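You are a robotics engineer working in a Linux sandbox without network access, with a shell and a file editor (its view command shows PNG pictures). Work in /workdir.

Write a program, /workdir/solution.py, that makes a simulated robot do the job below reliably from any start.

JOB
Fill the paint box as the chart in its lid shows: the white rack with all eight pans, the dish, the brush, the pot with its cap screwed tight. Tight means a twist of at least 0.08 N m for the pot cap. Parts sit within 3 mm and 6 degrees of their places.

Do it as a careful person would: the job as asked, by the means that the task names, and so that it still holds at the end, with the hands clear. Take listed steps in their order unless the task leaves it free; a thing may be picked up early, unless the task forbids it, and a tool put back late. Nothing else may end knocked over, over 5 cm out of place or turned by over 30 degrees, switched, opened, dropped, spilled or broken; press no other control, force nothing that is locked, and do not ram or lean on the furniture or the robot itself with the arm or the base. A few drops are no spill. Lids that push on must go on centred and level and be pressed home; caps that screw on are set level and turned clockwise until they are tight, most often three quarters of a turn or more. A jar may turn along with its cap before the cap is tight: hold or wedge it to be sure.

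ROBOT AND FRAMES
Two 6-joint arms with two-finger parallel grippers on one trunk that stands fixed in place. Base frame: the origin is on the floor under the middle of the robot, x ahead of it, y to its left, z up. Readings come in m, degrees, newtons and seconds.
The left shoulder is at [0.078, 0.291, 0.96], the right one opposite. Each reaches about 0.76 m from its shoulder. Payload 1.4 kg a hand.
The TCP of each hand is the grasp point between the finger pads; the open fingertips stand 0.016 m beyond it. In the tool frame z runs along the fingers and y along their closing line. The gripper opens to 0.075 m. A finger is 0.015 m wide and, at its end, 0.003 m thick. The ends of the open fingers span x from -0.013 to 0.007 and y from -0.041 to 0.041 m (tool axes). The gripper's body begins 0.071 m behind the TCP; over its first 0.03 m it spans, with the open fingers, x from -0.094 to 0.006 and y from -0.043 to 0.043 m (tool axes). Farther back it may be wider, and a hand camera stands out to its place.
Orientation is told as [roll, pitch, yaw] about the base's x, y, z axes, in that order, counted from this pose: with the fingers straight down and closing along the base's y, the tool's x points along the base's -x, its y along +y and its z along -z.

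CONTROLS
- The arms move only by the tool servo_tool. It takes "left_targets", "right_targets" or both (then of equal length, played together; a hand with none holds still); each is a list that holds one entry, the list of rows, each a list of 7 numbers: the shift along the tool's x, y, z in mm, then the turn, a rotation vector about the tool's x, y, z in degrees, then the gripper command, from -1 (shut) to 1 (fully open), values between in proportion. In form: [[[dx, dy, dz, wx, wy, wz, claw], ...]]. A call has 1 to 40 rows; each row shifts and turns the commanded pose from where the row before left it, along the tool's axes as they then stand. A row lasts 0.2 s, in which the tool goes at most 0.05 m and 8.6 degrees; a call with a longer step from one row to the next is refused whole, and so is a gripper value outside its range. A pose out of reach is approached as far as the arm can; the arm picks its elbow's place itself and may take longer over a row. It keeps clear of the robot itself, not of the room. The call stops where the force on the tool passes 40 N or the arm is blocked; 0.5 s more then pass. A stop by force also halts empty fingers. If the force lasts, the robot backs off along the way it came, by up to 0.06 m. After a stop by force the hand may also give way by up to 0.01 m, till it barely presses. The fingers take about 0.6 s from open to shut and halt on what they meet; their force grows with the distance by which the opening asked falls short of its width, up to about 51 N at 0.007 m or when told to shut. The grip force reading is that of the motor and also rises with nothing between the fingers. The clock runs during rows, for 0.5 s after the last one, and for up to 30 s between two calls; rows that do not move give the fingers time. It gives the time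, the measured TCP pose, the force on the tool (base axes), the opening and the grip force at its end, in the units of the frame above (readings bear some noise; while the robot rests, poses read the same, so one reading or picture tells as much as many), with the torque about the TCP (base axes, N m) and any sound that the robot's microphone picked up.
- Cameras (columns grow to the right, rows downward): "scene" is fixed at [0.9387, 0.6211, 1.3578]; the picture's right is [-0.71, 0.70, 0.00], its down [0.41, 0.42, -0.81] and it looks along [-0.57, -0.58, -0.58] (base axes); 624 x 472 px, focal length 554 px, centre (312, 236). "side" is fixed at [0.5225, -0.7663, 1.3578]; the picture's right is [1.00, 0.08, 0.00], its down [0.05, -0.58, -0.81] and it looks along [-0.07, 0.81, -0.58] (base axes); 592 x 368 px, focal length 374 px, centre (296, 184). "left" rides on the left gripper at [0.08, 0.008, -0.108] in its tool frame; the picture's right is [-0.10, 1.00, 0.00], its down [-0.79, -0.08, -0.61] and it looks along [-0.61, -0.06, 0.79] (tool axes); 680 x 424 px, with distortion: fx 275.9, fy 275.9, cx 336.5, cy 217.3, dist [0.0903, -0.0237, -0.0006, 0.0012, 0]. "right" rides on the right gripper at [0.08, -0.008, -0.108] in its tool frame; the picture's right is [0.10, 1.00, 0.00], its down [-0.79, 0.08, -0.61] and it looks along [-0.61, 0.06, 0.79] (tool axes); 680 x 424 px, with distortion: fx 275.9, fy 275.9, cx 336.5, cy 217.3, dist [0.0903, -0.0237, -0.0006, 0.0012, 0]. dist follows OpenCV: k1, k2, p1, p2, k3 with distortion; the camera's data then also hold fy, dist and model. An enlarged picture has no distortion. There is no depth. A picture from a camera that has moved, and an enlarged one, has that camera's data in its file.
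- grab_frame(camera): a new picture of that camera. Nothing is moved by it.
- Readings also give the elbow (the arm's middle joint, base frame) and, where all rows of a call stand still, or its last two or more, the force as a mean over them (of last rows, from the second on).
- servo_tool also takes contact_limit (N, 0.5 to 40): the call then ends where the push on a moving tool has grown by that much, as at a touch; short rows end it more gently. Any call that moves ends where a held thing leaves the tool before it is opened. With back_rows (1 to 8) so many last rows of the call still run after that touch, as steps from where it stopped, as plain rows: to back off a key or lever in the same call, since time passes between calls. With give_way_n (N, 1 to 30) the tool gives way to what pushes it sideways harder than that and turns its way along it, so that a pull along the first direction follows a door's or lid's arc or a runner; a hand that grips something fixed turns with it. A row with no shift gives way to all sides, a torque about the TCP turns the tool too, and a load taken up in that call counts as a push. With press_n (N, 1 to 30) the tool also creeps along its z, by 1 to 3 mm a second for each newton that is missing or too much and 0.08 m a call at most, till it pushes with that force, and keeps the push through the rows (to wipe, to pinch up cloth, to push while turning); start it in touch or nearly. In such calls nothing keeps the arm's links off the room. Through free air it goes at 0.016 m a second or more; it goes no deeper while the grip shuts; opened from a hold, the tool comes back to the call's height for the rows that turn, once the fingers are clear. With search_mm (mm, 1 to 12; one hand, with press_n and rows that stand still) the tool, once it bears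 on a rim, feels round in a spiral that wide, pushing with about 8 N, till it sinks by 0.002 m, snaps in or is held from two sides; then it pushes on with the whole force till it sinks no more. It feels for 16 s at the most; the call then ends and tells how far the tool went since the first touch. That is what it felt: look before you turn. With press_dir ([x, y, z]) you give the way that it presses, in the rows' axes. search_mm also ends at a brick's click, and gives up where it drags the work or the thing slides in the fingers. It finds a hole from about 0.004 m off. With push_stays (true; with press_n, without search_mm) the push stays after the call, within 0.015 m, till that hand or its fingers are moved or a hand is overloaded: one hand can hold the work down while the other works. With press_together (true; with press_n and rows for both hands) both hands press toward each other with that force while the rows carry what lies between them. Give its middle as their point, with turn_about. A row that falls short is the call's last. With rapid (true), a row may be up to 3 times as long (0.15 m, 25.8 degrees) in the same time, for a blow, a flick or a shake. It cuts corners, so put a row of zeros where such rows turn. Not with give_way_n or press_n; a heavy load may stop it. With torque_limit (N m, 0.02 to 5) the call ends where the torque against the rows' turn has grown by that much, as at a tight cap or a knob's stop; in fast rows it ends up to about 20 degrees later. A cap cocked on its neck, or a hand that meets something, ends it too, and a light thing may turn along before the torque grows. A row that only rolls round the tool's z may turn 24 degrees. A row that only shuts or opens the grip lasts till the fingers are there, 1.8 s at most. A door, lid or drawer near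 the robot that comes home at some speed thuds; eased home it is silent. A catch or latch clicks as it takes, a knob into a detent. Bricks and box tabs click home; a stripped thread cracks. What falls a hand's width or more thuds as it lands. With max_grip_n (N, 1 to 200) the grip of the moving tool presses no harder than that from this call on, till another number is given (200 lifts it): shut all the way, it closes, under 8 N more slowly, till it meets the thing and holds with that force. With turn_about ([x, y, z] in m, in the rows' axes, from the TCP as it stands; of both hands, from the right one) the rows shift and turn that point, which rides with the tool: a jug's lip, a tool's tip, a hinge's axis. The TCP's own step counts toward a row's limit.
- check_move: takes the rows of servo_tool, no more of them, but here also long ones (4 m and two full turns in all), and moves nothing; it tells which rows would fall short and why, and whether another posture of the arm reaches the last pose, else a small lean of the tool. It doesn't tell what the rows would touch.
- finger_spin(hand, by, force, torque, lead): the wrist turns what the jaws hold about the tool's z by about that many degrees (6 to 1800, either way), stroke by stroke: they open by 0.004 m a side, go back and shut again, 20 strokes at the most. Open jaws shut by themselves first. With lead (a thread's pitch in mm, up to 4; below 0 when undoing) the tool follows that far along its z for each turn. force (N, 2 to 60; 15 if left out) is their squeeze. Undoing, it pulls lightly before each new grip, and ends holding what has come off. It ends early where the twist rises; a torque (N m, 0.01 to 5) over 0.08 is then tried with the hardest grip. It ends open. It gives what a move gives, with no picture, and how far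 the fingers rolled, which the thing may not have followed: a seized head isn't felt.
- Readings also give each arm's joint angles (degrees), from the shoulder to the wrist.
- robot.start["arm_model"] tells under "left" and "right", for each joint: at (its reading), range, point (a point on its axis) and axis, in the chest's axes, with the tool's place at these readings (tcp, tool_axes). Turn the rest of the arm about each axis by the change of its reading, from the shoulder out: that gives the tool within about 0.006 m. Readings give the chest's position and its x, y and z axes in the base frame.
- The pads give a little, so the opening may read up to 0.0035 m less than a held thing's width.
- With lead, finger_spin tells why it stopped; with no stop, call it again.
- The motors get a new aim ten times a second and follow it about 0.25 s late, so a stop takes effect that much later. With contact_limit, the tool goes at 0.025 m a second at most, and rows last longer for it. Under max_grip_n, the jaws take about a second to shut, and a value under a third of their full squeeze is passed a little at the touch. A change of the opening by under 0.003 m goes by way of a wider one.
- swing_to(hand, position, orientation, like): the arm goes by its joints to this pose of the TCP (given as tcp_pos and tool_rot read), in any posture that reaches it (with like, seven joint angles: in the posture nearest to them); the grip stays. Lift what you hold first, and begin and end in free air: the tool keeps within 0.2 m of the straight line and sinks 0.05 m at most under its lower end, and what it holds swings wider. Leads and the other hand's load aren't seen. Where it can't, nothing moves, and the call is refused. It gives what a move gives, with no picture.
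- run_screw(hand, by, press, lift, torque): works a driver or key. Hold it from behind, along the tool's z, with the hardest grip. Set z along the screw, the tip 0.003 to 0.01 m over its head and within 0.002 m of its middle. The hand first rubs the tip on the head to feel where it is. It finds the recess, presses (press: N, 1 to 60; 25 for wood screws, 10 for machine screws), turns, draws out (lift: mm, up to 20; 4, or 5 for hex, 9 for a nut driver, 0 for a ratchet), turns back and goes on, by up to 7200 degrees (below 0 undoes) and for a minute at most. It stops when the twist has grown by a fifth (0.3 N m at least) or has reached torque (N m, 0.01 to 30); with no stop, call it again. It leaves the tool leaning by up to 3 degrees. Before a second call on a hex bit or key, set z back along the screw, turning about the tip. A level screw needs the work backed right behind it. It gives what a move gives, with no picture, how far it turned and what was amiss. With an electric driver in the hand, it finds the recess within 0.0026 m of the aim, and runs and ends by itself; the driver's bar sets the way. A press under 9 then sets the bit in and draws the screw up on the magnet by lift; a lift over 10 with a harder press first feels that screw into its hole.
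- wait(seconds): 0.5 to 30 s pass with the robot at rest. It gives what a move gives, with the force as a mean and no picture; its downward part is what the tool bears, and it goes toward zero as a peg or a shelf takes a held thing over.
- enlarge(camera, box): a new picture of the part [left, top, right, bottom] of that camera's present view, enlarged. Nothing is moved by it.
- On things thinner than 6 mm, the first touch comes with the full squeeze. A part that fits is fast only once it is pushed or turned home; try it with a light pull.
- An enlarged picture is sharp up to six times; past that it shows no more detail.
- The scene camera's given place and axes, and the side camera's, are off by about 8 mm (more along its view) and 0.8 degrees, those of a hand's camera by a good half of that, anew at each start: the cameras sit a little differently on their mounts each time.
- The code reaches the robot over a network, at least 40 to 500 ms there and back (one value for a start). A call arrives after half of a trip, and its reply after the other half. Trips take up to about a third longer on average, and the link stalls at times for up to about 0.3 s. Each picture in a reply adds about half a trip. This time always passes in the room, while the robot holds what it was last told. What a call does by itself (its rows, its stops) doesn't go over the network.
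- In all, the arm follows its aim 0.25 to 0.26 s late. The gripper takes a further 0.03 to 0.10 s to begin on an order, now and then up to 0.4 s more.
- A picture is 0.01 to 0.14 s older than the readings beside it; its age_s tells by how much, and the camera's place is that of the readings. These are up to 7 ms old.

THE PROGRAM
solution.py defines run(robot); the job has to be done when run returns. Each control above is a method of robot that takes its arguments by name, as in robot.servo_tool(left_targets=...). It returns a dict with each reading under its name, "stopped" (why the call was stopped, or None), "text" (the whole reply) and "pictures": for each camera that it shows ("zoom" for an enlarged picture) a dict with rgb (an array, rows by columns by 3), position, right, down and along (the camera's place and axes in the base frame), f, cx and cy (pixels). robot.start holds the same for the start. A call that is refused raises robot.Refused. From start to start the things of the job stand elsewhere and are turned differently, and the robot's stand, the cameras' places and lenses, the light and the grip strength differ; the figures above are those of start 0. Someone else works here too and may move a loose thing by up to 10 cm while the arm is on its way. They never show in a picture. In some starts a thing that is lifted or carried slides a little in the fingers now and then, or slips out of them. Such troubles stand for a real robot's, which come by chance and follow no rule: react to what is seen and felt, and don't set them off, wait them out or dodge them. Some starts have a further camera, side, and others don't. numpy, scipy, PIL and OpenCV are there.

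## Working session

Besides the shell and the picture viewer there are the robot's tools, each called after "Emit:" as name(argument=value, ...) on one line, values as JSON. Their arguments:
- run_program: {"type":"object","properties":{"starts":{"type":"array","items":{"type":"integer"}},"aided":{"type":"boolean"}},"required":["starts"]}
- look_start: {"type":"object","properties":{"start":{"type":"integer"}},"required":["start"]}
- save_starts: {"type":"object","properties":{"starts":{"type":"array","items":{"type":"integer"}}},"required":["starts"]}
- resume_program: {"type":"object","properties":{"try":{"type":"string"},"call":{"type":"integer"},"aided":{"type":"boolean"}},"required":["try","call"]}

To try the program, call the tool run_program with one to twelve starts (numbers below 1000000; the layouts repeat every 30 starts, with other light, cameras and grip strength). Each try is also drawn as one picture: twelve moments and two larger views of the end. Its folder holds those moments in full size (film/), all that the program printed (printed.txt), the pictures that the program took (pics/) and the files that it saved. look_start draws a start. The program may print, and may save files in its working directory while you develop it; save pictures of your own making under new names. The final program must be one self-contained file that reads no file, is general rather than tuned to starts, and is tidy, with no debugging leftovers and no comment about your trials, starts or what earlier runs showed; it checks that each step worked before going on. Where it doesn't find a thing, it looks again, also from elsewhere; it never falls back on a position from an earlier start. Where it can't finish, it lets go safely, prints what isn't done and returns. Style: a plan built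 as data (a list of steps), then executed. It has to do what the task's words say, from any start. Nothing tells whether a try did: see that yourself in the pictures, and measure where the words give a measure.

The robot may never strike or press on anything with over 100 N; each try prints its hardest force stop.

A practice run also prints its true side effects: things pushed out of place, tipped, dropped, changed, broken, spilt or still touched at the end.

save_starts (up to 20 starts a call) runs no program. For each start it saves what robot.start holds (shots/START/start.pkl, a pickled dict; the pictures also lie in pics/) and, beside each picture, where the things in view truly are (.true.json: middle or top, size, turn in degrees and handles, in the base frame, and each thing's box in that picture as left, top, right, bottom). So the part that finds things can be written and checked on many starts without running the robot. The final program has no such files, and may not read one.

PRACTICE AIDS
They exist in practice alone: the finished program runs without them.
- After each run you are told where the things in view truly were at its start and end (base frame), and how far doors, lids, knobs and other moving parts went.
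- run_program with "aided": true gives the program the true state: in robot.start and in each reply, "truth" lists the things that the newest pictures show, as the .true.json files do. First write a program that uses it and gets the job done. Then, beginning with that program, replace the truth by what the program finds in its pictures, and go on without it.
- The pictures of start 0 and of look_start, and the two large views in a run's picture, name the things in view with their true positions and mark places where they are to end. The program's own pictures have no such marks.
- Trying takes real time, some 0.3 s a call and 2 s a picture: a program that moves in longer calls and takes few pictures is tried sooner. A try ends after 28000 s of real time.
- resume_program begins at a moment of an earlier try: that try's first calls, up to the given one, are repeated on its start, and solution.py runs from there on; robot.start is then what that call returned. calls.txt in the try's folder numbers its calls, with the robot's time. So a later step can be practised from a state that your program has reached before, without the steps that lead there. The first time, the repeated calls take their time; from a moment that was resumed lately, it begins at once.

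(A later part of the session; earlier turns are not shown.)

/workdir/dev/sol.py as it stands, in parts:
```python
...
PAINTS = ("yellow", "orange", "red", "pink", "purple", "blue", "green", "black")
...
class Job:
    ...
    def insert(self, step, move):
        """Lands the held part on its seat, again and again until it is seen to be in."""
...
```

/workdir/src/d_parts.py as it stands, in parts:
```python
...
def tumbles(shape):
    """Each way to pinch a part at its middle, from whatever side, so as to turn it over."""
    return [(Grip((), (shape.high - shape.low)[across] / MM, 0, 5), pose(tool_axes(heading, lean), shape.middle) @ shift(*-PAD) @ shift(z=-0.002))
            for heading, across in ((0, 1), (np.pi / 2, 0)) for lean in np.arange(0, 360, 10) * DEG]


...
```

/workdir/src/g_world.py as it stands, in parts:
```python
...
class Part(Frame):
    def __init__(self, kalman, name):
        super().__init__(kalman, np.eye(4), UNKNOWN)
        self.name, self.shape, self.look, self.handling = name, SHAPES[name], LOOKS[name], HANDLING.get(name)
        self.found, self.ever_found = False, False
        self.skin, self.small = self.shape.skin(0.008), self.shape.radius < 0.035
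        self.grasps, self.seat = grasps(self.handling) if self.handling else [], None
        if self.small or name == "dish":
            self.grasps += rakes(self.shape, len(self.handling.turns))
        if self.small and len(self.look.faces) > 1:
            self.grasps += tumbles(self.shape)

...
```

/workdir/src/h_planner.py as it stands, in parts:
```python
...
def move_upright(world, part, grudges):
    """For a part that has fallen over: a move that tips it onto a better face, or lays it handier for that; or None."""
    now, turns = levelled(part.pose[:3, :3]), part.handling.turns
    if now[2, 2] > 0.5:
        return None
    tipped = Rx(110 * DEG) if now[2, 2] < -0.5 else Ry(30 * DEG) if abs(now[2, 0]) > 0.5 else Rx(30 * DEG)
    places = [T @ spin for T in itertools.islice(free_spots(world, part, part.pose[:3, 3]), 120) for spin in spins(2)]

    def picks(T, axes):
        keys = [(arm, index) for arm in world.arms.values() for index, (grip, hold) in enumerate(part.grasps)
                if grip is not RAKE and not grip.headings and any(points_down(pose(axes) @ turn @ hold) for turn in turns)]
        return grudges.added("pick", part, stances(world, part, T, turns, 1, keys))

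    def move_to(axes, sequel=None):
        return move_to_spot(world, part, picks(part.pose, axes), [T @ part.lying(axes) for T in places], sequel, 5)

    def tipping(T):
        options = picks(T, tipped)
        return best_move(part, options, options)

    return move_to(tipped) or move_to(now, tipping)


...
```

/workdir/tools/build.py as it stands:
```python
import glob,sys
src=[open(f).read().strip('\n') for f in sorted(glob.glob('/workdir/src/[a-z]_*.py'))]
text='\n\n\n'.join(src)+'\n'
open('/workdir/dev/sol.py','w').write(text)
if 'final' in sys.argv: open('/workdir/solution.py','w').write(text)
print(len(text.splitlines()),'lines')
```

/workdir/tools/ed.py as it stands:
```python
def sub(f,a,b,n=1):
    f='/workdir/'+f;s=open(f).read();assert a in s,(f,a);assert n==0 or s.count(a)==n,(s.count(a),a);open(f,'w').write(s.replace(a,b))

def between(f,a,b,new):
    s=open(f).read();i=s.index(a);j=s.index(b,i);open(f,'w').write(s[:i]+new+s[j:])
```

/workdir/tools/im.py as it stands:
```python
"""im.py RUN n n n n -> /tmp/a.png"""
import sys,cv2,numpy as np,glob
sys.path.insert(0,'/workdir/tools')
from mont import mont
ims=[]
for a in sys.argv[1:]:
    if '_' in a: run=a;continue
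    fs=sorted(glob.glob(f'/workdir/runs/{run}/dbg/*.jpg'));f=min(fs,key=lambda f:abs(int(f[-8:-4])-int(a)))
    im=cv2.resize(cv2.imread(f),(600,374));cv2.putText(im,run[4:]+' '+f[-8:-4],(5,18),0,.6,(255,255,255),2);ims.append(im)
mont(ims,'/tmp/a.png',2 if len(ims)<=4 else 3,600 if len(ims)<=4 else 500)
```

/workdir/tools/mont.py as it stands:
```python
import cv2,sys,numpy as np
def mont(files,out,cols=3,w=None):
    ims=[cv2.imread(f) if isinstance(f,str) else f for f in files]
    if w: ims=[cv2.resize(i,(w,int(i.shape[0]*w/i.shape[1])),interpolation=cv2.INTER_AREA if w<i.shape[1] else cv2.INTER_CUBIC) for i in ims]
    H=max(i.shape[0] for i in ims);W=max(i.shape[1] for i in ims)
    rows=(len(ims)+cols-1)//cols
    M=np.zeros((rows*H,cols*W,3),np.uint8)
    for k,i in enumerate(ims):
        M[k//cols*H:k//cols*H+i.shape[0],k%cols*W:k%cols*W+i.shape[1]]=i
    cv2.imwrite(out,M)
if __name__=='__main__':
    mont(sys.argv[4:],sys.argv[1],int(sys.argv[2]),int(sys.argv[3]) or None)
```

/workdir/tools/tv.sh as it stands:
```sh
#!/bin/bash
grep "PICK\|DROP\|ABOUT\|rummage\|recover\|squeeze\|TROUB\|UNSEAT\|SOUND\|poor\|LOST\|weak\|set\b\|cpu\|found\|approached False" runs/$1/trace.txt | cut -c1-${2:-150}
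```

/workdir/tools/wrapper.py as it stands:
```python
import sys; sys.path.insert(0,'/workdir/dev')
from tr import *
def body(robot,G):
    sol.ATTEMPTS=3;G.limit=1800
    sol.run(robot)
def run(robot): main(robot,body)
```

```bash
cd /workdir; for s in 152 158; do echo == $s; tools/tv.sh 029_start$s 125 | sed 's/np.float64//g' | awk -F'[][ ]' '$2>13' | grep -v "weak\|set down\|  poor" | head -95; done
```

```text
== 152
[15 35] PICK black left w 30.0 lean 30 cost 2.2 2.9 spot q [ 27.  29. 120.   3.  77. -20.]
[32 71]  set [406.36  96.41] err [12.4 13.4  0.3] z 0.769 tilt 90
[32 71] DROP toppled black [0.394, 0.083, 0.769] 90 True [ 0. -1. -0.]
[32 71] PICK black left w 30.0 lean 130 cost 3.5 2.1 spot q [ 21.  37. 106.  32.  50. -80.]
[51 111]  set [422.63  91.47] err [8.6 4.5 0.9] z 0.768 tilt 180
[51 111] DROP toppled black [0.414, 0.087, 0.768] 180 True [-0. -0. -1.]
[51 111] PICK red left w 19.0 lean 30 cost 3.4 3.3 spot q [ -1.  32. 128.  13.  61. 108.]
[68 147]  set [422.07 215.82] err [12.1 10.8  5.5] z 0.775 tilt 90
[68 147] DROP toppled red [0.41, 0.205, 0.775] 90 True [ 1.  0. -0.]
[68 147] PICK purple left w 30.0 lean 30 cost 2.3 2.5 spot q [ 33.  32. 113.   9.  72. -31.]
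[86 188]  set [408.24  63.78] err [15.2 11.8  0.7] z 0.769 tilt 90
[86 188] DROP toppled purple [0.393, 0.052, 0.769] 90 True [-0. -1. -0.]
[86 188] PICK pot right w 39.8 lean -40 cost 4.4 2.4 spot q [ -7.  28. 128. -12.  93.   1.]
[106 238]    LOST pot q0.04 c0.25 s1.00 err [ 13.5 -53.4  -1.7] z 0.774 tilt 180
[106 238]    found pot [ 435. -282.] err [12.5  8.5  0.3] z 0.774 tilt 180
[106 238]  set [ 435.46 -282.5 ] err [12.5  8.5  0.3] z 0.774 tilt 180
[106 238] DROP toppled pot [0.423, -0.291, 0.774] 180 True [0. 0. 1.]
[106 238] PICK pot right w 39.8 lean -30 cost 2.4 3.3 spot q [-17.  47.  96.  51.  62.  69.]
[126 284]    LOST pot q0.25 c0.71 s1.00 err [ 8.6 26.8 38.6] z 0.774 tilt 180
[127 284]  set [ 438.59 -314.21] err [ 8.6 26.8 38.6] z 0.774 tilt 180
[127 284] DROP toppled pot [0.43, -0.341, 0.774] 180 False [ 1. -0. -0.]
[127 284]  ABOUT purple err [30.3 26.7 46. ] z 0.769 tilt 90
[131 298]    rummage purple [(0.95), (0.95), (0.95), (0.95), (0.95), np.flo
[135 306]    rummage borne out purple found err [ 31.5  41.  -13.8] z 0.769 tilt 90 tilt 178 z 0.765
[135 306] PICK purple left w 30.0 lean 170 cost 4.2 1.4 spot q [  42.   38.  105.   33.  101. -107.]
[153 352]  set [418.16 150.75] err [ 25.2  98.7 -28.9] z 0.769 tilt 90
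[153 352] PICK purple left w 30.0 lean 140 cost 5.3 3.9 spot q [ 34.  25. 132.  -6. 119.  43.]
[171 391]  set [415.67 169.03] err [ 22.7 117.   31. ] z 0.769 tilt 90
[171 391] PICK purple left w 30.0 lean -60 cost 3.9 2.1 spot q [  1.  45. 101.  42.  62.  75.]
[190 438]  set [418.51 150.51] err [ 25.5  98.5 -74. ] z 0.769 tilt 90
[190 438] PICK purple left w 30 lean 0 cost 1.1 1.7  q [25. 44. 89. 46. 90. -3.]
[214 478]  UNSEATED purple q0.61 c0.29 s0.99  true [-105.4 -128.2   -2.8] yaw 137 tilt 90
[214 478]  ABOUT purple err [120.7 129.5  43.3] z 0.769 tilt 90
[216 485]    rummage purple [(0.81), (0.81), (0.48), (0.44), (0.41)]
[220 492]    rummage borne out purple no err [121.2 129.6  43.5] z 0.769 tilt 90 tilt 1 z 0.772
[220 492]    rummage purple [(0.93), (0.83), (0.83), (0.53), (0.42)]
[223 501]    rummage borne out purple no err [121.4 129.8  43.7] z 0.769 tilt 90 tilt 1 z 0.772
[223 501]    rummage purple [(0.61), (0.44)]
[230 521]    found pot [ 449. -338.] err [19.   3.3  0.7] z 0.774 tilt 180
[255 567]  ABOUT purple err [120.  129.   43.2] z 0.769 tilt 90
[258 579]    rummage purple [(0.83), (0.83), (0.49), (0.43), (0.39), np.flo
[262 586]    rummage borne out purple found err [112.5 106.7  44.2] z 0.769 tilt 90 tilt 166 z 0.774
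[262 586] PICK purple left w 30.0 lean 140 cost 3.2 3.9 spot q [ 11.  38. 104.  18.  57. -78.]
[272 613]  recover purple the purple is not held
[275 616] TROUBLE the purple is not held
[275 616]  ABOUT purple err [116.1 105.8  46.5] z 0.769 tilt 90
[278 624]    rummage purple [(0.81), (0.81), (0.77), (0.77), (0.54), np.flo
[281 630]    rummage borne out purple no err [116.3 105.8  46.5] z 0.769 tilt 90 tilt 167 z 0.772
[281 630]    rummage purple [(0.79), (0.79), (0.62)]
[284 640]    rummage borne out purple no err [116.4 105.8  46.5] z 0.769 tilt 90 tilt 167 z 0.772
[284 640]    rummage purple [(0.71), (0.69)]
[316 705]  ABOUT purple err [116.3 105.7  46.4] z 0.769 tilt 90
[320 717]    rummage purple [(0.86), (0.86), (0.54), (0.53), (0.52), np.flo
[323 723]    rummage borne out purple found err [126.  104.4  45.7] z 0.769 tilt 90 tilt 170 z 0.770
[323 723] PICK purple left w 30.0 lean 170 cost 2.1 1.5 spot q [ 27.  53.  74.  46.  98. -62.]
[325 734]  approached False err [129.2  88.8  51.1] z 0.769 tilt 90
[325 734] PICK purple left w 19.0 lean 180 cost 2.3 1.1 spot q [18. 56. 66. 47. 89. 25.]
[334 755]  recover purple the purple is not held
[337 758] TROUBLE the purple is not held
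[337 758]  ABOUT red err [ 21.5  27.1 -62. ] z 0.775 tilt 90
[339 764]    rummage red [(0.9), (0.56), (0.56), (0.5)]
[343 770]    rummage borne out red found err [12.5 13.7  9.3] z 0.775 tilt 90 tilt 91 z 0.774
[343 770] PICK red left w 19 lean 50 cost 9.1 5.9 spot q [ 40.  46. 106.  38. 130. -72.]
[363 819]  set [423.47 270.49] err [7.5 6.5 0.4] z 0.768 tilt 0
[363 819] PICK red left w 19 lean 8 cost 1.1 1.7  q [  4.  33. 108.  32.  95.  36.]
[386 857]  ABOUT black err [-77.1 -66.2  -1. ] z 0.772 tilt 0
[388 861]    rummage black [(0.86), (0.83), (0.83), (0.62), (0.62)]
[391 869]    rummage borne out black found err [4.6 6.5 0.8] z 0.772 tilt 0 tilt 1 z 0.774
[391 869] PICK black left w 30 lean 16 cost 1.9 2.2  q [ 15.  52.  72.  52.  74. -71.]
[419 918]  ABOUT purple err [128.1  77.2  45.8] z 0.769 tilt 90
[421 924]    rummage purple [(0.91), (0.91), (0.79), (0.79), (0.65), np.flo
[424 930]    rummage borne out purple found err [108.7  81.3 -41.2] z 0.769 tilt 90 tilt 169 z 0.791
[424 930] PICK purple left w 30.0 lean 140 cost 6.3 3.0 spot q [ 31.  32. 121. -18. 118.  22.]
[431 947]  recover purple the purple is not held
[434 951] TROUBLE the purple is not held
[434 951] PICK pot right w 40 lean 8 cost 1.2 1.5  q [ -5.  38.  98.  40.  88. -22.]
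[503 1068]  recover pot the pot does not go in
[514 1090]    found pot [360.  30.] err [ 9.8 11.5  0.8] z 0.774 tilt 180
[514 1090] TROUBLE the pot does not go in
[514 1090] PICK pot left w 40 lean 16 cost 1.4 2.0  q [ 45.  35. 103.  29. 101.  45.]
[537 1142]  UNSEATED pot q0.62 c1.00 s1.00  true [ 0.7  5.2 -0.1] yaw -90 tilt 178
[537 1142] PICK pot left w 40 lean 16 cost 1.9 1.9  q [ 44.  55.  63.  51.  80. -40.]
[610 1258]  recover pot the pot does not go in
[621 1281]    found pot [366.  29.] err [15.   6.3  0.6] z 0.774 tilt 180
[621 1281] TROUBLE the pot does not go in
[621 1281] PICK pot right w 40 lean 24 cost 1.9 2.6  q [ 49.  40.  94.  33. 107.  45.]
[642 1329]  recover pot the pot or the box is not where it should be
[652 1350]  set [361.24  30.59] err [10.2 12.6  1.1] z 0.774 tilt 180
[654 1354]    found pot [361.  29.] err [10.3 11.4  1. ] z 0.774 tilt 180
[654 1354] TROUBLE the pot or the box is not where it should be
[655 1362] cpu 219
== 158
[21 46] PICK red left w 30.0 lean -40 cost 3.3 2.0 spot q [ 18.  34. 113.  28. 132.  75.]
[38 86]  set [415.62 273.27] err [ 0.6  1.3 -0.3] z 0.769 tilt 90
[38 86] DROP toppled red [0.415, 0.272, 0.769] 90 True [-0. -1. -0.]
[38 86] PICK red left w 30.0 lean 120 cost 2.1 2.9 spot q [ -0.  26. 125.  11.  72. -42.]
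[54 118]  set [406.63 272.19] err [ 4.6 -5.8 -1.1] z 0.768 tilt 180
[54 118] DROP toppled red [0.402, 0.278, 0.768] 180 True [-0. -0. -1.]
[54 118] PICK blue left w 19.0 lean 40 cost 5.3 2.4 spot q [-16.  25. 134. -12.  75. -23.]
[71 156]  set [431.98 364.77] err [ 3.   3.8 -4.5] z 0.775 tilt 90
[71 156] DROP toppled blue [0.429, 0.361, 0.775] 90 True [-1.  0. -0.]
[71 156] PICK purple left w 30.0 lean 30 cost 2.5 2.4 spot q [ 24.  36. 108.  27. 119.  61.]
[91 201]  set [406.3  183.77] err [ 5.3  4.8 -0.9] z 0.769 tilt 90
[91 201] DROP toppled purple [0.401, 0.179, 0.769] 90 True [-0. -1. -0.]
[91 201] PICK pot right w 39.8 lean -40 cost 3.0 2.7 spot q [ 25.  30. 119.   6.  54. -49.]
[94 217]    LOST pot q0.01 c0.25 s1.00 err [26.  52.4  0.3] z 0.774 tilt 0
[94 217]    found pot [ 367. -118.] err [ 1.5 -4.3 -1.2] z 0.774 tilt 0
[94 217]  approached False err [ 1.5 -4.3 -1.2] z 0.774 tilt 0
[94 217] DROP toppled pot [0.366, -0.114, 0.774] 0 True [-0.  0.  1.]
[94 217] PICK pot right w 39.8 lean -40 cost 2.9 2.7 spot q [ 18.  23. 130.   6.  52. -56.]
[111 251]    LOST pot q0.00 c0.25 s1.00 err [-38.8  36.7  17.3] z 0.774 tilt 180
[111 251]    found pot [ 453. -151.] err [ 2.8 -4.5  0. ] z 0.774 tilt 180
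[111 251]  set [ 452.76 -150.54] err [ 2.8 -4.5  0. ] z 0.774 tilt 180
[111 251] DROP toppled pot [0.45, -0.146, 0.774] 180 True [ 0. -0.  1.]
[111 251]  ABOUT purple err [20.3 19.8 14. ] z 0.769 tilt 90
[115 261]    rummage purple [(0.96), (0.96), (0.96), (0.96), (0.96), np.flo
[118 270]    rummage borne out purple found err [  7.   96.7 -14.5] z 0.769 tilt 90 tilt 176 z 0.765
[118 270] PICK purple left w 30.0 lean -180 cost 3.7 2.7 spot q [  0.  38. 103.  44.  96.  61.]
[135 299]  set [418.87 240.46] err [ 17.9  61.5 -15.3] z 0.769 tilt 90
[135 299] PICK purple left w 30.0 lean 150 cost 4.8 4.4 spot q [ 29.  40. 113.  32. 123. -91.]
[154 345]  set [411.84 232.79] err [ 10.8  53.8 -45.7] z 0.769 tilt 90
[154 345] PICK purple left w 30.0 lean -70 cost 2.3 4.4 spot q [ 2. 61. 65. 76. 82. 29.]
[171 382]  set [420.15 239.16] err [ 19.1  60.2 -45.3] z 0.769 tilt 90
[171 382] PICK purple left w 30 lean 0 cost 1.2 1.9  q [ 6. 43. 93. 49. 93. 35.]
[194 418]  UNSEATED purple q0.50 c0.28 s0.99  true [-111.  -167.5   -2.8] yaw -14 tilt 90
[194 418]  ABOUT purple err [116.9 163.   13.7] z 0.769 tilt 90
[196 425]    rummage purple [(0.87), (0.68), (0.43)]
[199 432]    rummage borne out purple found err [110.4 138.5  14.1] z 0.769 tilt 90 tilt 173 z 0.771
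[199 432] PICK purple left w 30.0 lean -180 cost 1.7 2.0 spot q [-6. 48. 84. 46. 94. 82.]
[210 451]  recover purple the purple is not held
[214 455] TROUBLE the purple is not held
[214 455]  ABOUT purple err [112.9 127.9  10.1] z 0.769 tilt 90
[216 462]    rummage purple [(0.87), (0.81), (0.67), (0.67), (0.49), np.flo
[219 468]    rummage borne out purple found err [115.9 139.6  29.4] z 0.769 tilt 90 tilt 115 z 0.768
[219 468] TROUBLE no way to bring the purple to its place
[219 468]  ABOUT red err [-96.2 -56.   -3. ] z 0.772 tilt 0
[221 475]    rummage red [(0.85), (0.78), (0.64), (0.59), (0.51), np.float6
[224 483]    rummage borne out red found err [ 0.9 -3.1  0.7] z 0.772 tilt 0 tilt 2 z 0.773
[224 483] PICK red left w 30 lean 8 cost 1.9 2.0  q [ -6.  58.  61.  67. 101.  85.]
[251 523]  ABOUT blue err [18.1 19.8 74. ] z 0.775 tilt 90
[253 530]    rummage blue [(0.79), (0.78), (0.78), (0.76), (0.72), np.float
[256 536]    rummage borne out blue found err [  3.6   6.9 -20.4] z 0.775 tilt 90 tilt 90 z 0.774
[256 536] PICK blue left w 19 lean 46 cost 10.6 6.0  q [ 14.  66.  68.  77. 131. -53.]
[284 591] TROUBLE no way to bring the purple to its place
[284 591]  ABOUT pot err [ 17.8  10.5 -44. ] z 0.774 tilt 180
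[287 604]    found pot [ 457. -146.] err [ 7.4 -0.5 -0.1] z 0.774 tilt 180
[287 604] PICK pot right w 40 lean 24 cost 2.0 2.7  q [ 18.  33. 108.  16.  78. -21.]
[299 627]  recover pot the pot or the box is not where it should be
[309 647]  set [420.63  61.09] err [ 2.6  5.1 -0.3] z 0.774 tilt 180
[311 651]    found pot [421.  60.] err [ 2.6  3.5 -0.2] z 0.774 tilt 180
[311 651] TROUBLE the pot or the box is not where it should be
[311 651] PICK pot left w 40 lean 24 cost 2.1 2.5  q [ 30.  42.  92.  37.  72. -59.]
[314 668]    LOST pot q0.18 c1.00 s1.00 err [ 2.8  3.4 -0.2] z 0.774 tilt 180
[314 668]    found pot [421.  47.] err [ 2.8 -9.  -0.2] z 0.774 tilt 180
[314 668]  approached False err [ 2.8 -9.  -0.2] z 0.774 tilt 180
[314 668] PICK pot left w 40 lean 24 cost 2.0 2.4  q [ 31.  43.  90.  38.  72. -57.]
[333 703]  recover pot the pot or the box is not where it should be
[343 721]  set [423.27 -29.52] err [ 5.3 -8.5 -0.8] z 0.774 tilt 180
[345 724]    found pot [423. -29.] err [ 4.9 -7.5 -0.4] z 0.774 tilt 180
[345 724] TROUBLE the pot or the box is not where it should be
[345 724] PICK pot left w 29 lean 24 cost 3.0 3.3  q [ 39.  48.  78.  38.  78. -35.]
[354 743]  recover pot the pot is not held
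[357 746]    found pot [441. -29.] err [ 5.3 -7.9 -0.7] z 0.774 tilt 180
[357 746] TROUBLE the pot is not held
[358 753] cpu 109
```

```bash
cd /workdir && for s in 154 157; do echo == $s; tools/tv.sh 029_start$s 125 | sed 's/np.float64//g' | awk -F'[][ ]' '$2>13' | grep -v "weak\|set down\|  poor\|rummage [a-z]* \[" | head -60; done; python tools/im.py 029_start158 115 118 216 219
```

```text
== 154
[16 30] PICK pink left w 30.0 lean -20 cost 1.9 4.4 spot q [ 27.  56.  76.  69. 100. -32.]
[34 70]  set [425.27 206.88] err [21.3 -5.1  0.3] z 0.769 tilt 90
[34 70] DROP toppled pink [0.404, 0.212, 0.769] 90 True [0. 1. 0.]
[34 70] TROUBLE no topple pink
[34 70] PICK green left w 19.0 lean 30 cost 2.6 3.1 spot q [ 29.  34. 125.  24. 119. -90.]
[45 104]  recover green the left arm was stopped: stopped in row 40 (left hand): the held thing left the tool; the commanded 
[48 107] TROUBLE the left arm was stopped: stopped in row 40 (left hand): the held thing left the tool; the commanded pose is
[48 107] PICK blue left w 30.0 lean -40 cost 4.7 1.9 spot q [  1.  16. 150. -20. 103.  20.]
[64 141]  set [411.29 340.03] err [15.3  0.  -1.1] z 0.768 tilt 0
[64 141] DROP toppled blue [0.396, 0.34, 0.768] 0 True [-0. -1. -0.]
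[64 141] PICK pot left w 39.8 lean -30 cost 4.0 3.0 spot q [ 28.  39. 111.  25.  59. 109.]
[82 187]    LOST pot q0.05 c0.51 s1.00 err [ 12.5 -53.9  -5.6] z 0.777 tilt 166
[82 187]  set [377.46  14.09] err [ 12.5 -53.9  -5.6] z 0.777 tilt 166
[82 187] DROP toppled pot [0.365, 0.068, 0.777] 166 False [ 1.  0. -0.]
[82 187]  ABOUT pink err [ 39.4   6.  -60. ] z 0.769 tilt 90
[84 194]    found blue [416. 335.] err [20.2 -5.  -0.9] z 0.768 tilt 0
[87 203]    rummage borne out pink found err [25.  -9.1 -0. ] z 0.769 tilt 90 tilt 91 z 0.769
[87 203] PICK pink left w 30.0 lean 60 cost 3.6 4.0 spot q [ 11.  22. 133.  -1.  80. -14.]
[103 240]    LOST blue q0.33 c0.29 s0.75 err [20.4 -6.7 -1. ] z 0.768 tilt 0
[103 240]  set [419.36 243.18] err [19.4 -7.8 -1.2] z 0.768 tilt 0
[103 240] PICK pink left w 30 lean 0 cost 1.2 1.8  q [ 14.  35. 108.  42.  89. -72.]
[126 282]  ABOUT blue err [20.4 -6.6 -1. ] z 0.768 tilt 0
[128 289]    found blue [417. 334.] err [20.8 -6.3 -0.9] z 0.768 tilt 0
[128 289] PICK blue left w 19 lean 8 cost 2.6 1.5  q [ -9.  32. 110.  35.  94.  38.]
[149 324]  ABOUT green err [ 69.2 -18.1  11. ] z 0.769 tilt 90
[154 336]    rummage borne out green found err [22.   1.4 -0.4] z 0.769 tilt 90 tilt 92 z 0.770
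[154 336] PICK green left w 30.0 lean 50 cost 5.1 1.9 spot q [ 15.  27. 127.  34. 130.  98.]
[174 375]  set [424.34 296.84] err [19.3 -5.2 -0.9] z 0.768 tilt 0
[174 375] PICK green left w 19 lean 8 cost 1.2 1.5  q [ -3.  33. 108.  37.  94.  45.]
[197 414]  ABOUT pot err [ 27.5 -38.9  -5. ] z 0.777 tilt 166
[204 427]    rummage borne out pot found err [19.3 -7.1  1.3] z 0.777 tilt 166 tilt 166 z 0.776
[204 427] PICK pot left w 39.8 lean 130 cost 4.4 1.9 spot q [ 47.  30. 119.  14. 124.  45.]
[228 478]    LOST pot q0.09 c0.54 s1.00 err [ 18.5 -47.5  -0.3] z 0.774 tilt 180
[228 478]    found pot [434. 208.] err [18.2 -5.9 -0.7] z 0.774 tilt 180
[228 478]  set [434.23 208.11] err [18.2 -5.9 -0.7] z 0.774 tilt 180
[228 478] PICK pot left w 40 lean 8 cost 1.2 1.5  q [ 12.  37. 101.  38.  90.  14.]
[296 586]  recover pot the pot does not go in
[307 605]    found pot [424. 177.] err [22.1 -8.6 -1.1] z 0.774 tilt 180
[307 605] TROUBLE the pot does not go in
[307 605] PICK pot left w 40 lean -10 cost 1.4 2.5  q [ 7. 42. 96. 50. 79. 70.]
[330 657] cpu 96
== 157
[22 53] PICK blue left w 30.0 lean 30 cost 2.5 2.6 spot q [ 20.  42.  95.  37. 119.  75.]
[39 95]  set [478.13 203.72] err [  3.1 -11.3  -0.3] z 0.769 tilt 90
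[39 95] DROP toppled blue [0.475, 0.215, 0.769] 90 True [-0. -1.  0.]
[39 95] PICK blue left w 30.0 lean 130 cost 3.8 2.1 spot q [ 23.  50.  84.  54. 130.  99.]
[58 131]  set [480.79 182.88] err [ 2.8 -6.1  0.6] z 0.768 tilt 180
[58 131] DROP toppled blue [0.478, 0.189, 0.768] 180 True [-0. -0. -1.]
[58 131] PICK pink right w 19.0 lean 40 cost 3.5 4.1 spot q [ 32.  52.  82.  18.  64. -38.]
[77 176]  set [479.33  33.95] err [ 1.3  6.  -9.2] z 0.775 tilt 90
[77 176] DROP toppled pink [0.478, 0.028, 0.775] 90 True [-1.  0. -0.]
[77 176] PICK orange left w 30.0 lean 30 cost 3.1 2.9 spot q [ 31.  61.  59.  64. 120.  94.]
[96 222]  set [482.44  89.29] err [  0.4 -12.7  -0.5] z 0.769 tilt 90
[96 222] DROP toppled orange [0.482, 0.102, 0.769] 90 True [-0. -1. -0.]
[96 222] PICK pot right w 39.8 lean -40 cost 4.5 3.1 spot q [ 33.  39. 106.  -2. 100.  10.]
[114 268]    LOST pot q0.00 c0.25 s1.00 err [-12.7  53.7 -25.1] z 0.774 tilt 180
[114 268]    found pot [493. -74.] err [ 2.7 -5.1 -0.6] z 0.774 tilt 180
[114 268]  set [492.7  -74.07] err [ 2.7 -5.1 -0.6] z 0.774 tilt 180
[114 268] DROP toppled pot [0.49, -0.069, 0.774] 180 True [ 0. -0.  1.]
[114 268] PICK pot right w 39.8 lean -40 cost 3.6 4.9 spot q [ 18.  59.  64.  58.  51. -88.]
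[117 283]    LOST pot q0.28 c1.00 s1.00 err [ 2.7 -5.  -0.6] z 0.774 tilt 180
[118 283]  approached False err [ 2.7 -5.  -0.6] z 0.774 tilt 180
[118 283] DROP toppled pot [0.49, -0.069, 0.774] 180 False [ 0. -0.  1.]
[118 283]  ABOUT pink err [15.4 18.2 75. ] z 0.775 tilt 90
[124 306]    found pot [499. -78.] err [ 8.9 -9.  -0.7] z 0.774 tilt 180
[125 306]    rummage borne out pink found err [  0.2   3.2 -57.9] z 0.775 tilt 90 tilt 90 z 0.774
[125 306] PICK pink right w 19.0 lean 70 cost 4.4 4.6 spot q [ 27.  66.  53.  59.  71. 100.]
[143 352]  set [460.71 -32.42] err [-1.3 -4.4 -1. ] z 0.768 tilt 0
[143 352] TROUBLE no way to bring the pink to its place
[143 352] TROUBLE no way to bring the pink to its place
[143 352]  ABOUT blue err [17.5  9.7 30. ] z 0.768 tilt 180
[149 375]    rummage borne out blue found err [ 3.6 -4.1  0.2] z 0.768 tilt 180 tilt 179 z 0.765
[149 375] PICK blue left w 30.0 lean 150 cost 4.8 4.4 spot q [ 0. 69. 55. 73. 66. 57.]
[166 412]  set [469.05 152.38] err [-3.  -3.6  0.2] z 0.769 tilt 90
[166 412] PICK blue left w 30.0 lean 100 cost 1.3 1.8 spot q [19. 48. 82. 41. 91.  4.]
[182 447]  set [470.27  68.69] err [ 8.3  2.7 -1. ] z 0.769 tilt 90
[182 447] PICK blue left w 30.0 lean -60 cost 4.5 2.5 spot q [ 45.  67.  57.  66. 119. -73.]
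[202 489]  set [461.92  31.04] err [ 1.9 -6.  -0.7] z 0.768 tilt 0
[202 489] PICK blue left w 19 lean 30 cost 2.2 3.4  q [ 30.  42.  96.  17.  76. -26.]
[230 539]  ABOUT orange err [16.   2.4 14. ] z 0.769 tilt 90
[235 550]    rummage borne out orange found err [  0.6 -12.3  -1.1] z 0.769 tilt 90 tilt 92 z 0.769
[235 550] PICK orange left w 30.0 lean -60 cost 4.8 2.1 spot q [ 9. 60. 72. 52. 59. 83.]
[253 589]  set [462.91 149.87] err [ 3.9 -5.1 -0.4] z 0.768 tilt 0
[253 589] PICK orange left w 19 lean 30 cost 2.4 3.3  q [ 13.  41.  96.  36.  61. -74.]
[276 633] PICK rack left w 10.6 lean 30 cost 3.0 2.2 spot q [ 6. 62. 54. 35. 96.  9.]
[295 667]  set [496.53 121.22] err [ 3.5 -4.8 -0.9] z 0.774 tilt 0
[295 667] PICK pink left w 30 lean 16 cost 2.9 1.9  q [ 38.  66.  46.  62.  76. -65.]
[324 718] PICK pot left w 40 lean 36 cost 3.2 4.1  q [ 36.  58.  65.  28.  68. -33.]
[336 742]  recover pot the pot or the box is not where it should be
[347 765]    found pot [ 475. -105.] err [  2.9 -12.4   0. ] z 0.774 tilt 180
[347 765] TROUBLE the pot or the box is not where it should be
[347 765] PICK pot left w 40 lean 42 cost 3.8 5.2  q [ 37.  61.  62.  29.  58. -44.]
[376 815]  recover pot the pot or the box is not where it should be
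[386 838]    LOST pot q0.22 c0.94 s1.00 err [ 0.3 -9.2 -1.1] z 0.774 tilt 180
[386 838]  set [528.28 -31.23] err [ 0.3 -9.2 -1.1] z 0.774 tilt 180
[388 842] TROUBLE the pot or the box is not where it should be
[388 842]  ABOUT pot err [ 0.3 -9.2 -1.1] z 0.774 tilt 180
[391 856]    found pot [536. -24.] err [ 8.4 -1.7 -0.3] z 0.774 tilt 180
[391 856] PICK pot left w 29 lean 36 cost 5.6 4.7  q [ 36.  55.  71.  22. 103.  18.]
[394 870]    LOST pot q0.19 c1.00 s1.00 err [ 8.7 -1.3 -0.3] z 0.774 tilt 180
[394 870]    found pot [538. -29.] err [10.4 -6.9 -0.2] z 0.774 tilt 180
[401 882]  recover pot the pot is not held
```

View /tmp/a.png

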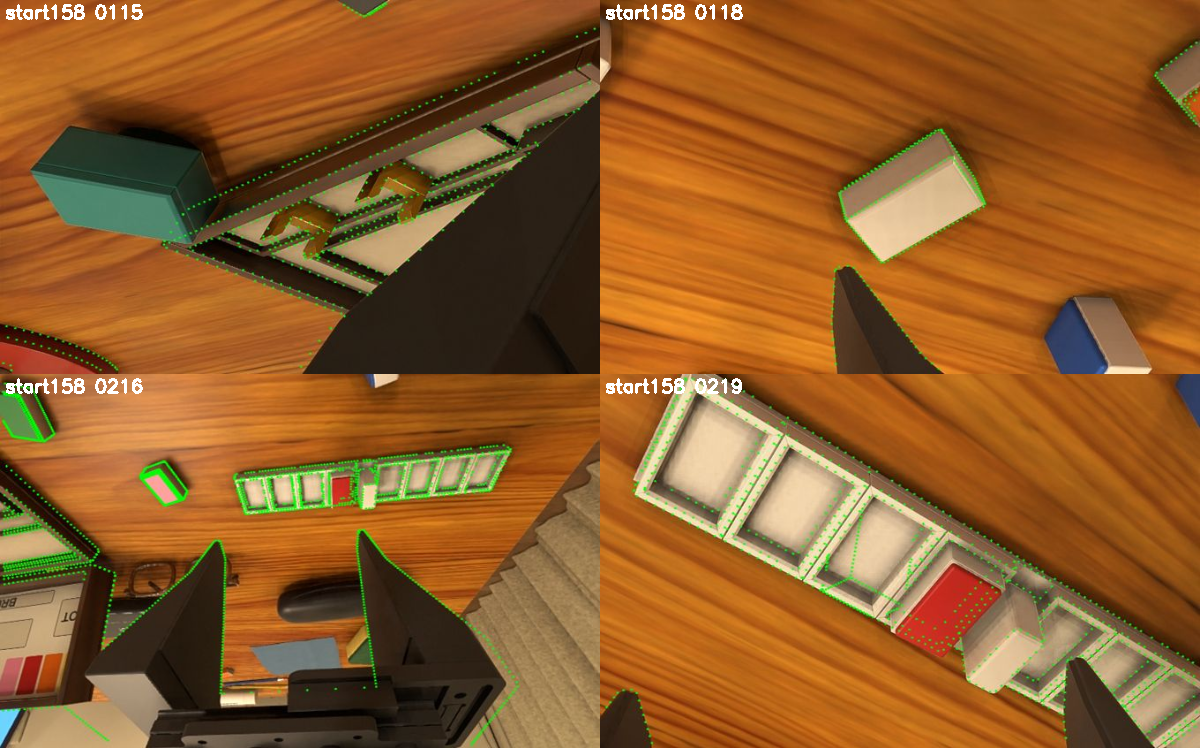

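```bash
cd /workdir && python - <<'E'
import sys; sys.path.insert(0,'tools')
from ed import *
sub('src/g_world.py','if self.small and len(self.look.faces) > 1:','if name in PAINTS:')
sub('src/h_planner.py','"""For a part that has fallen over: a move','"""For a pan that has fallen over: a move')
sub('src/h_planner.py','    if now[2, 2] > 0.5:\n','    if now[2, 2] > 0.5 or part.name not in PAINTS:\n')
sub('src/d_parts.py','"""Each way to pinch a part at its middle','"""Each way to pinch a pan at its middle')
E
python tools/build.py && cp tools/wrapper.py solution.py
```

```text
2297 lines
```

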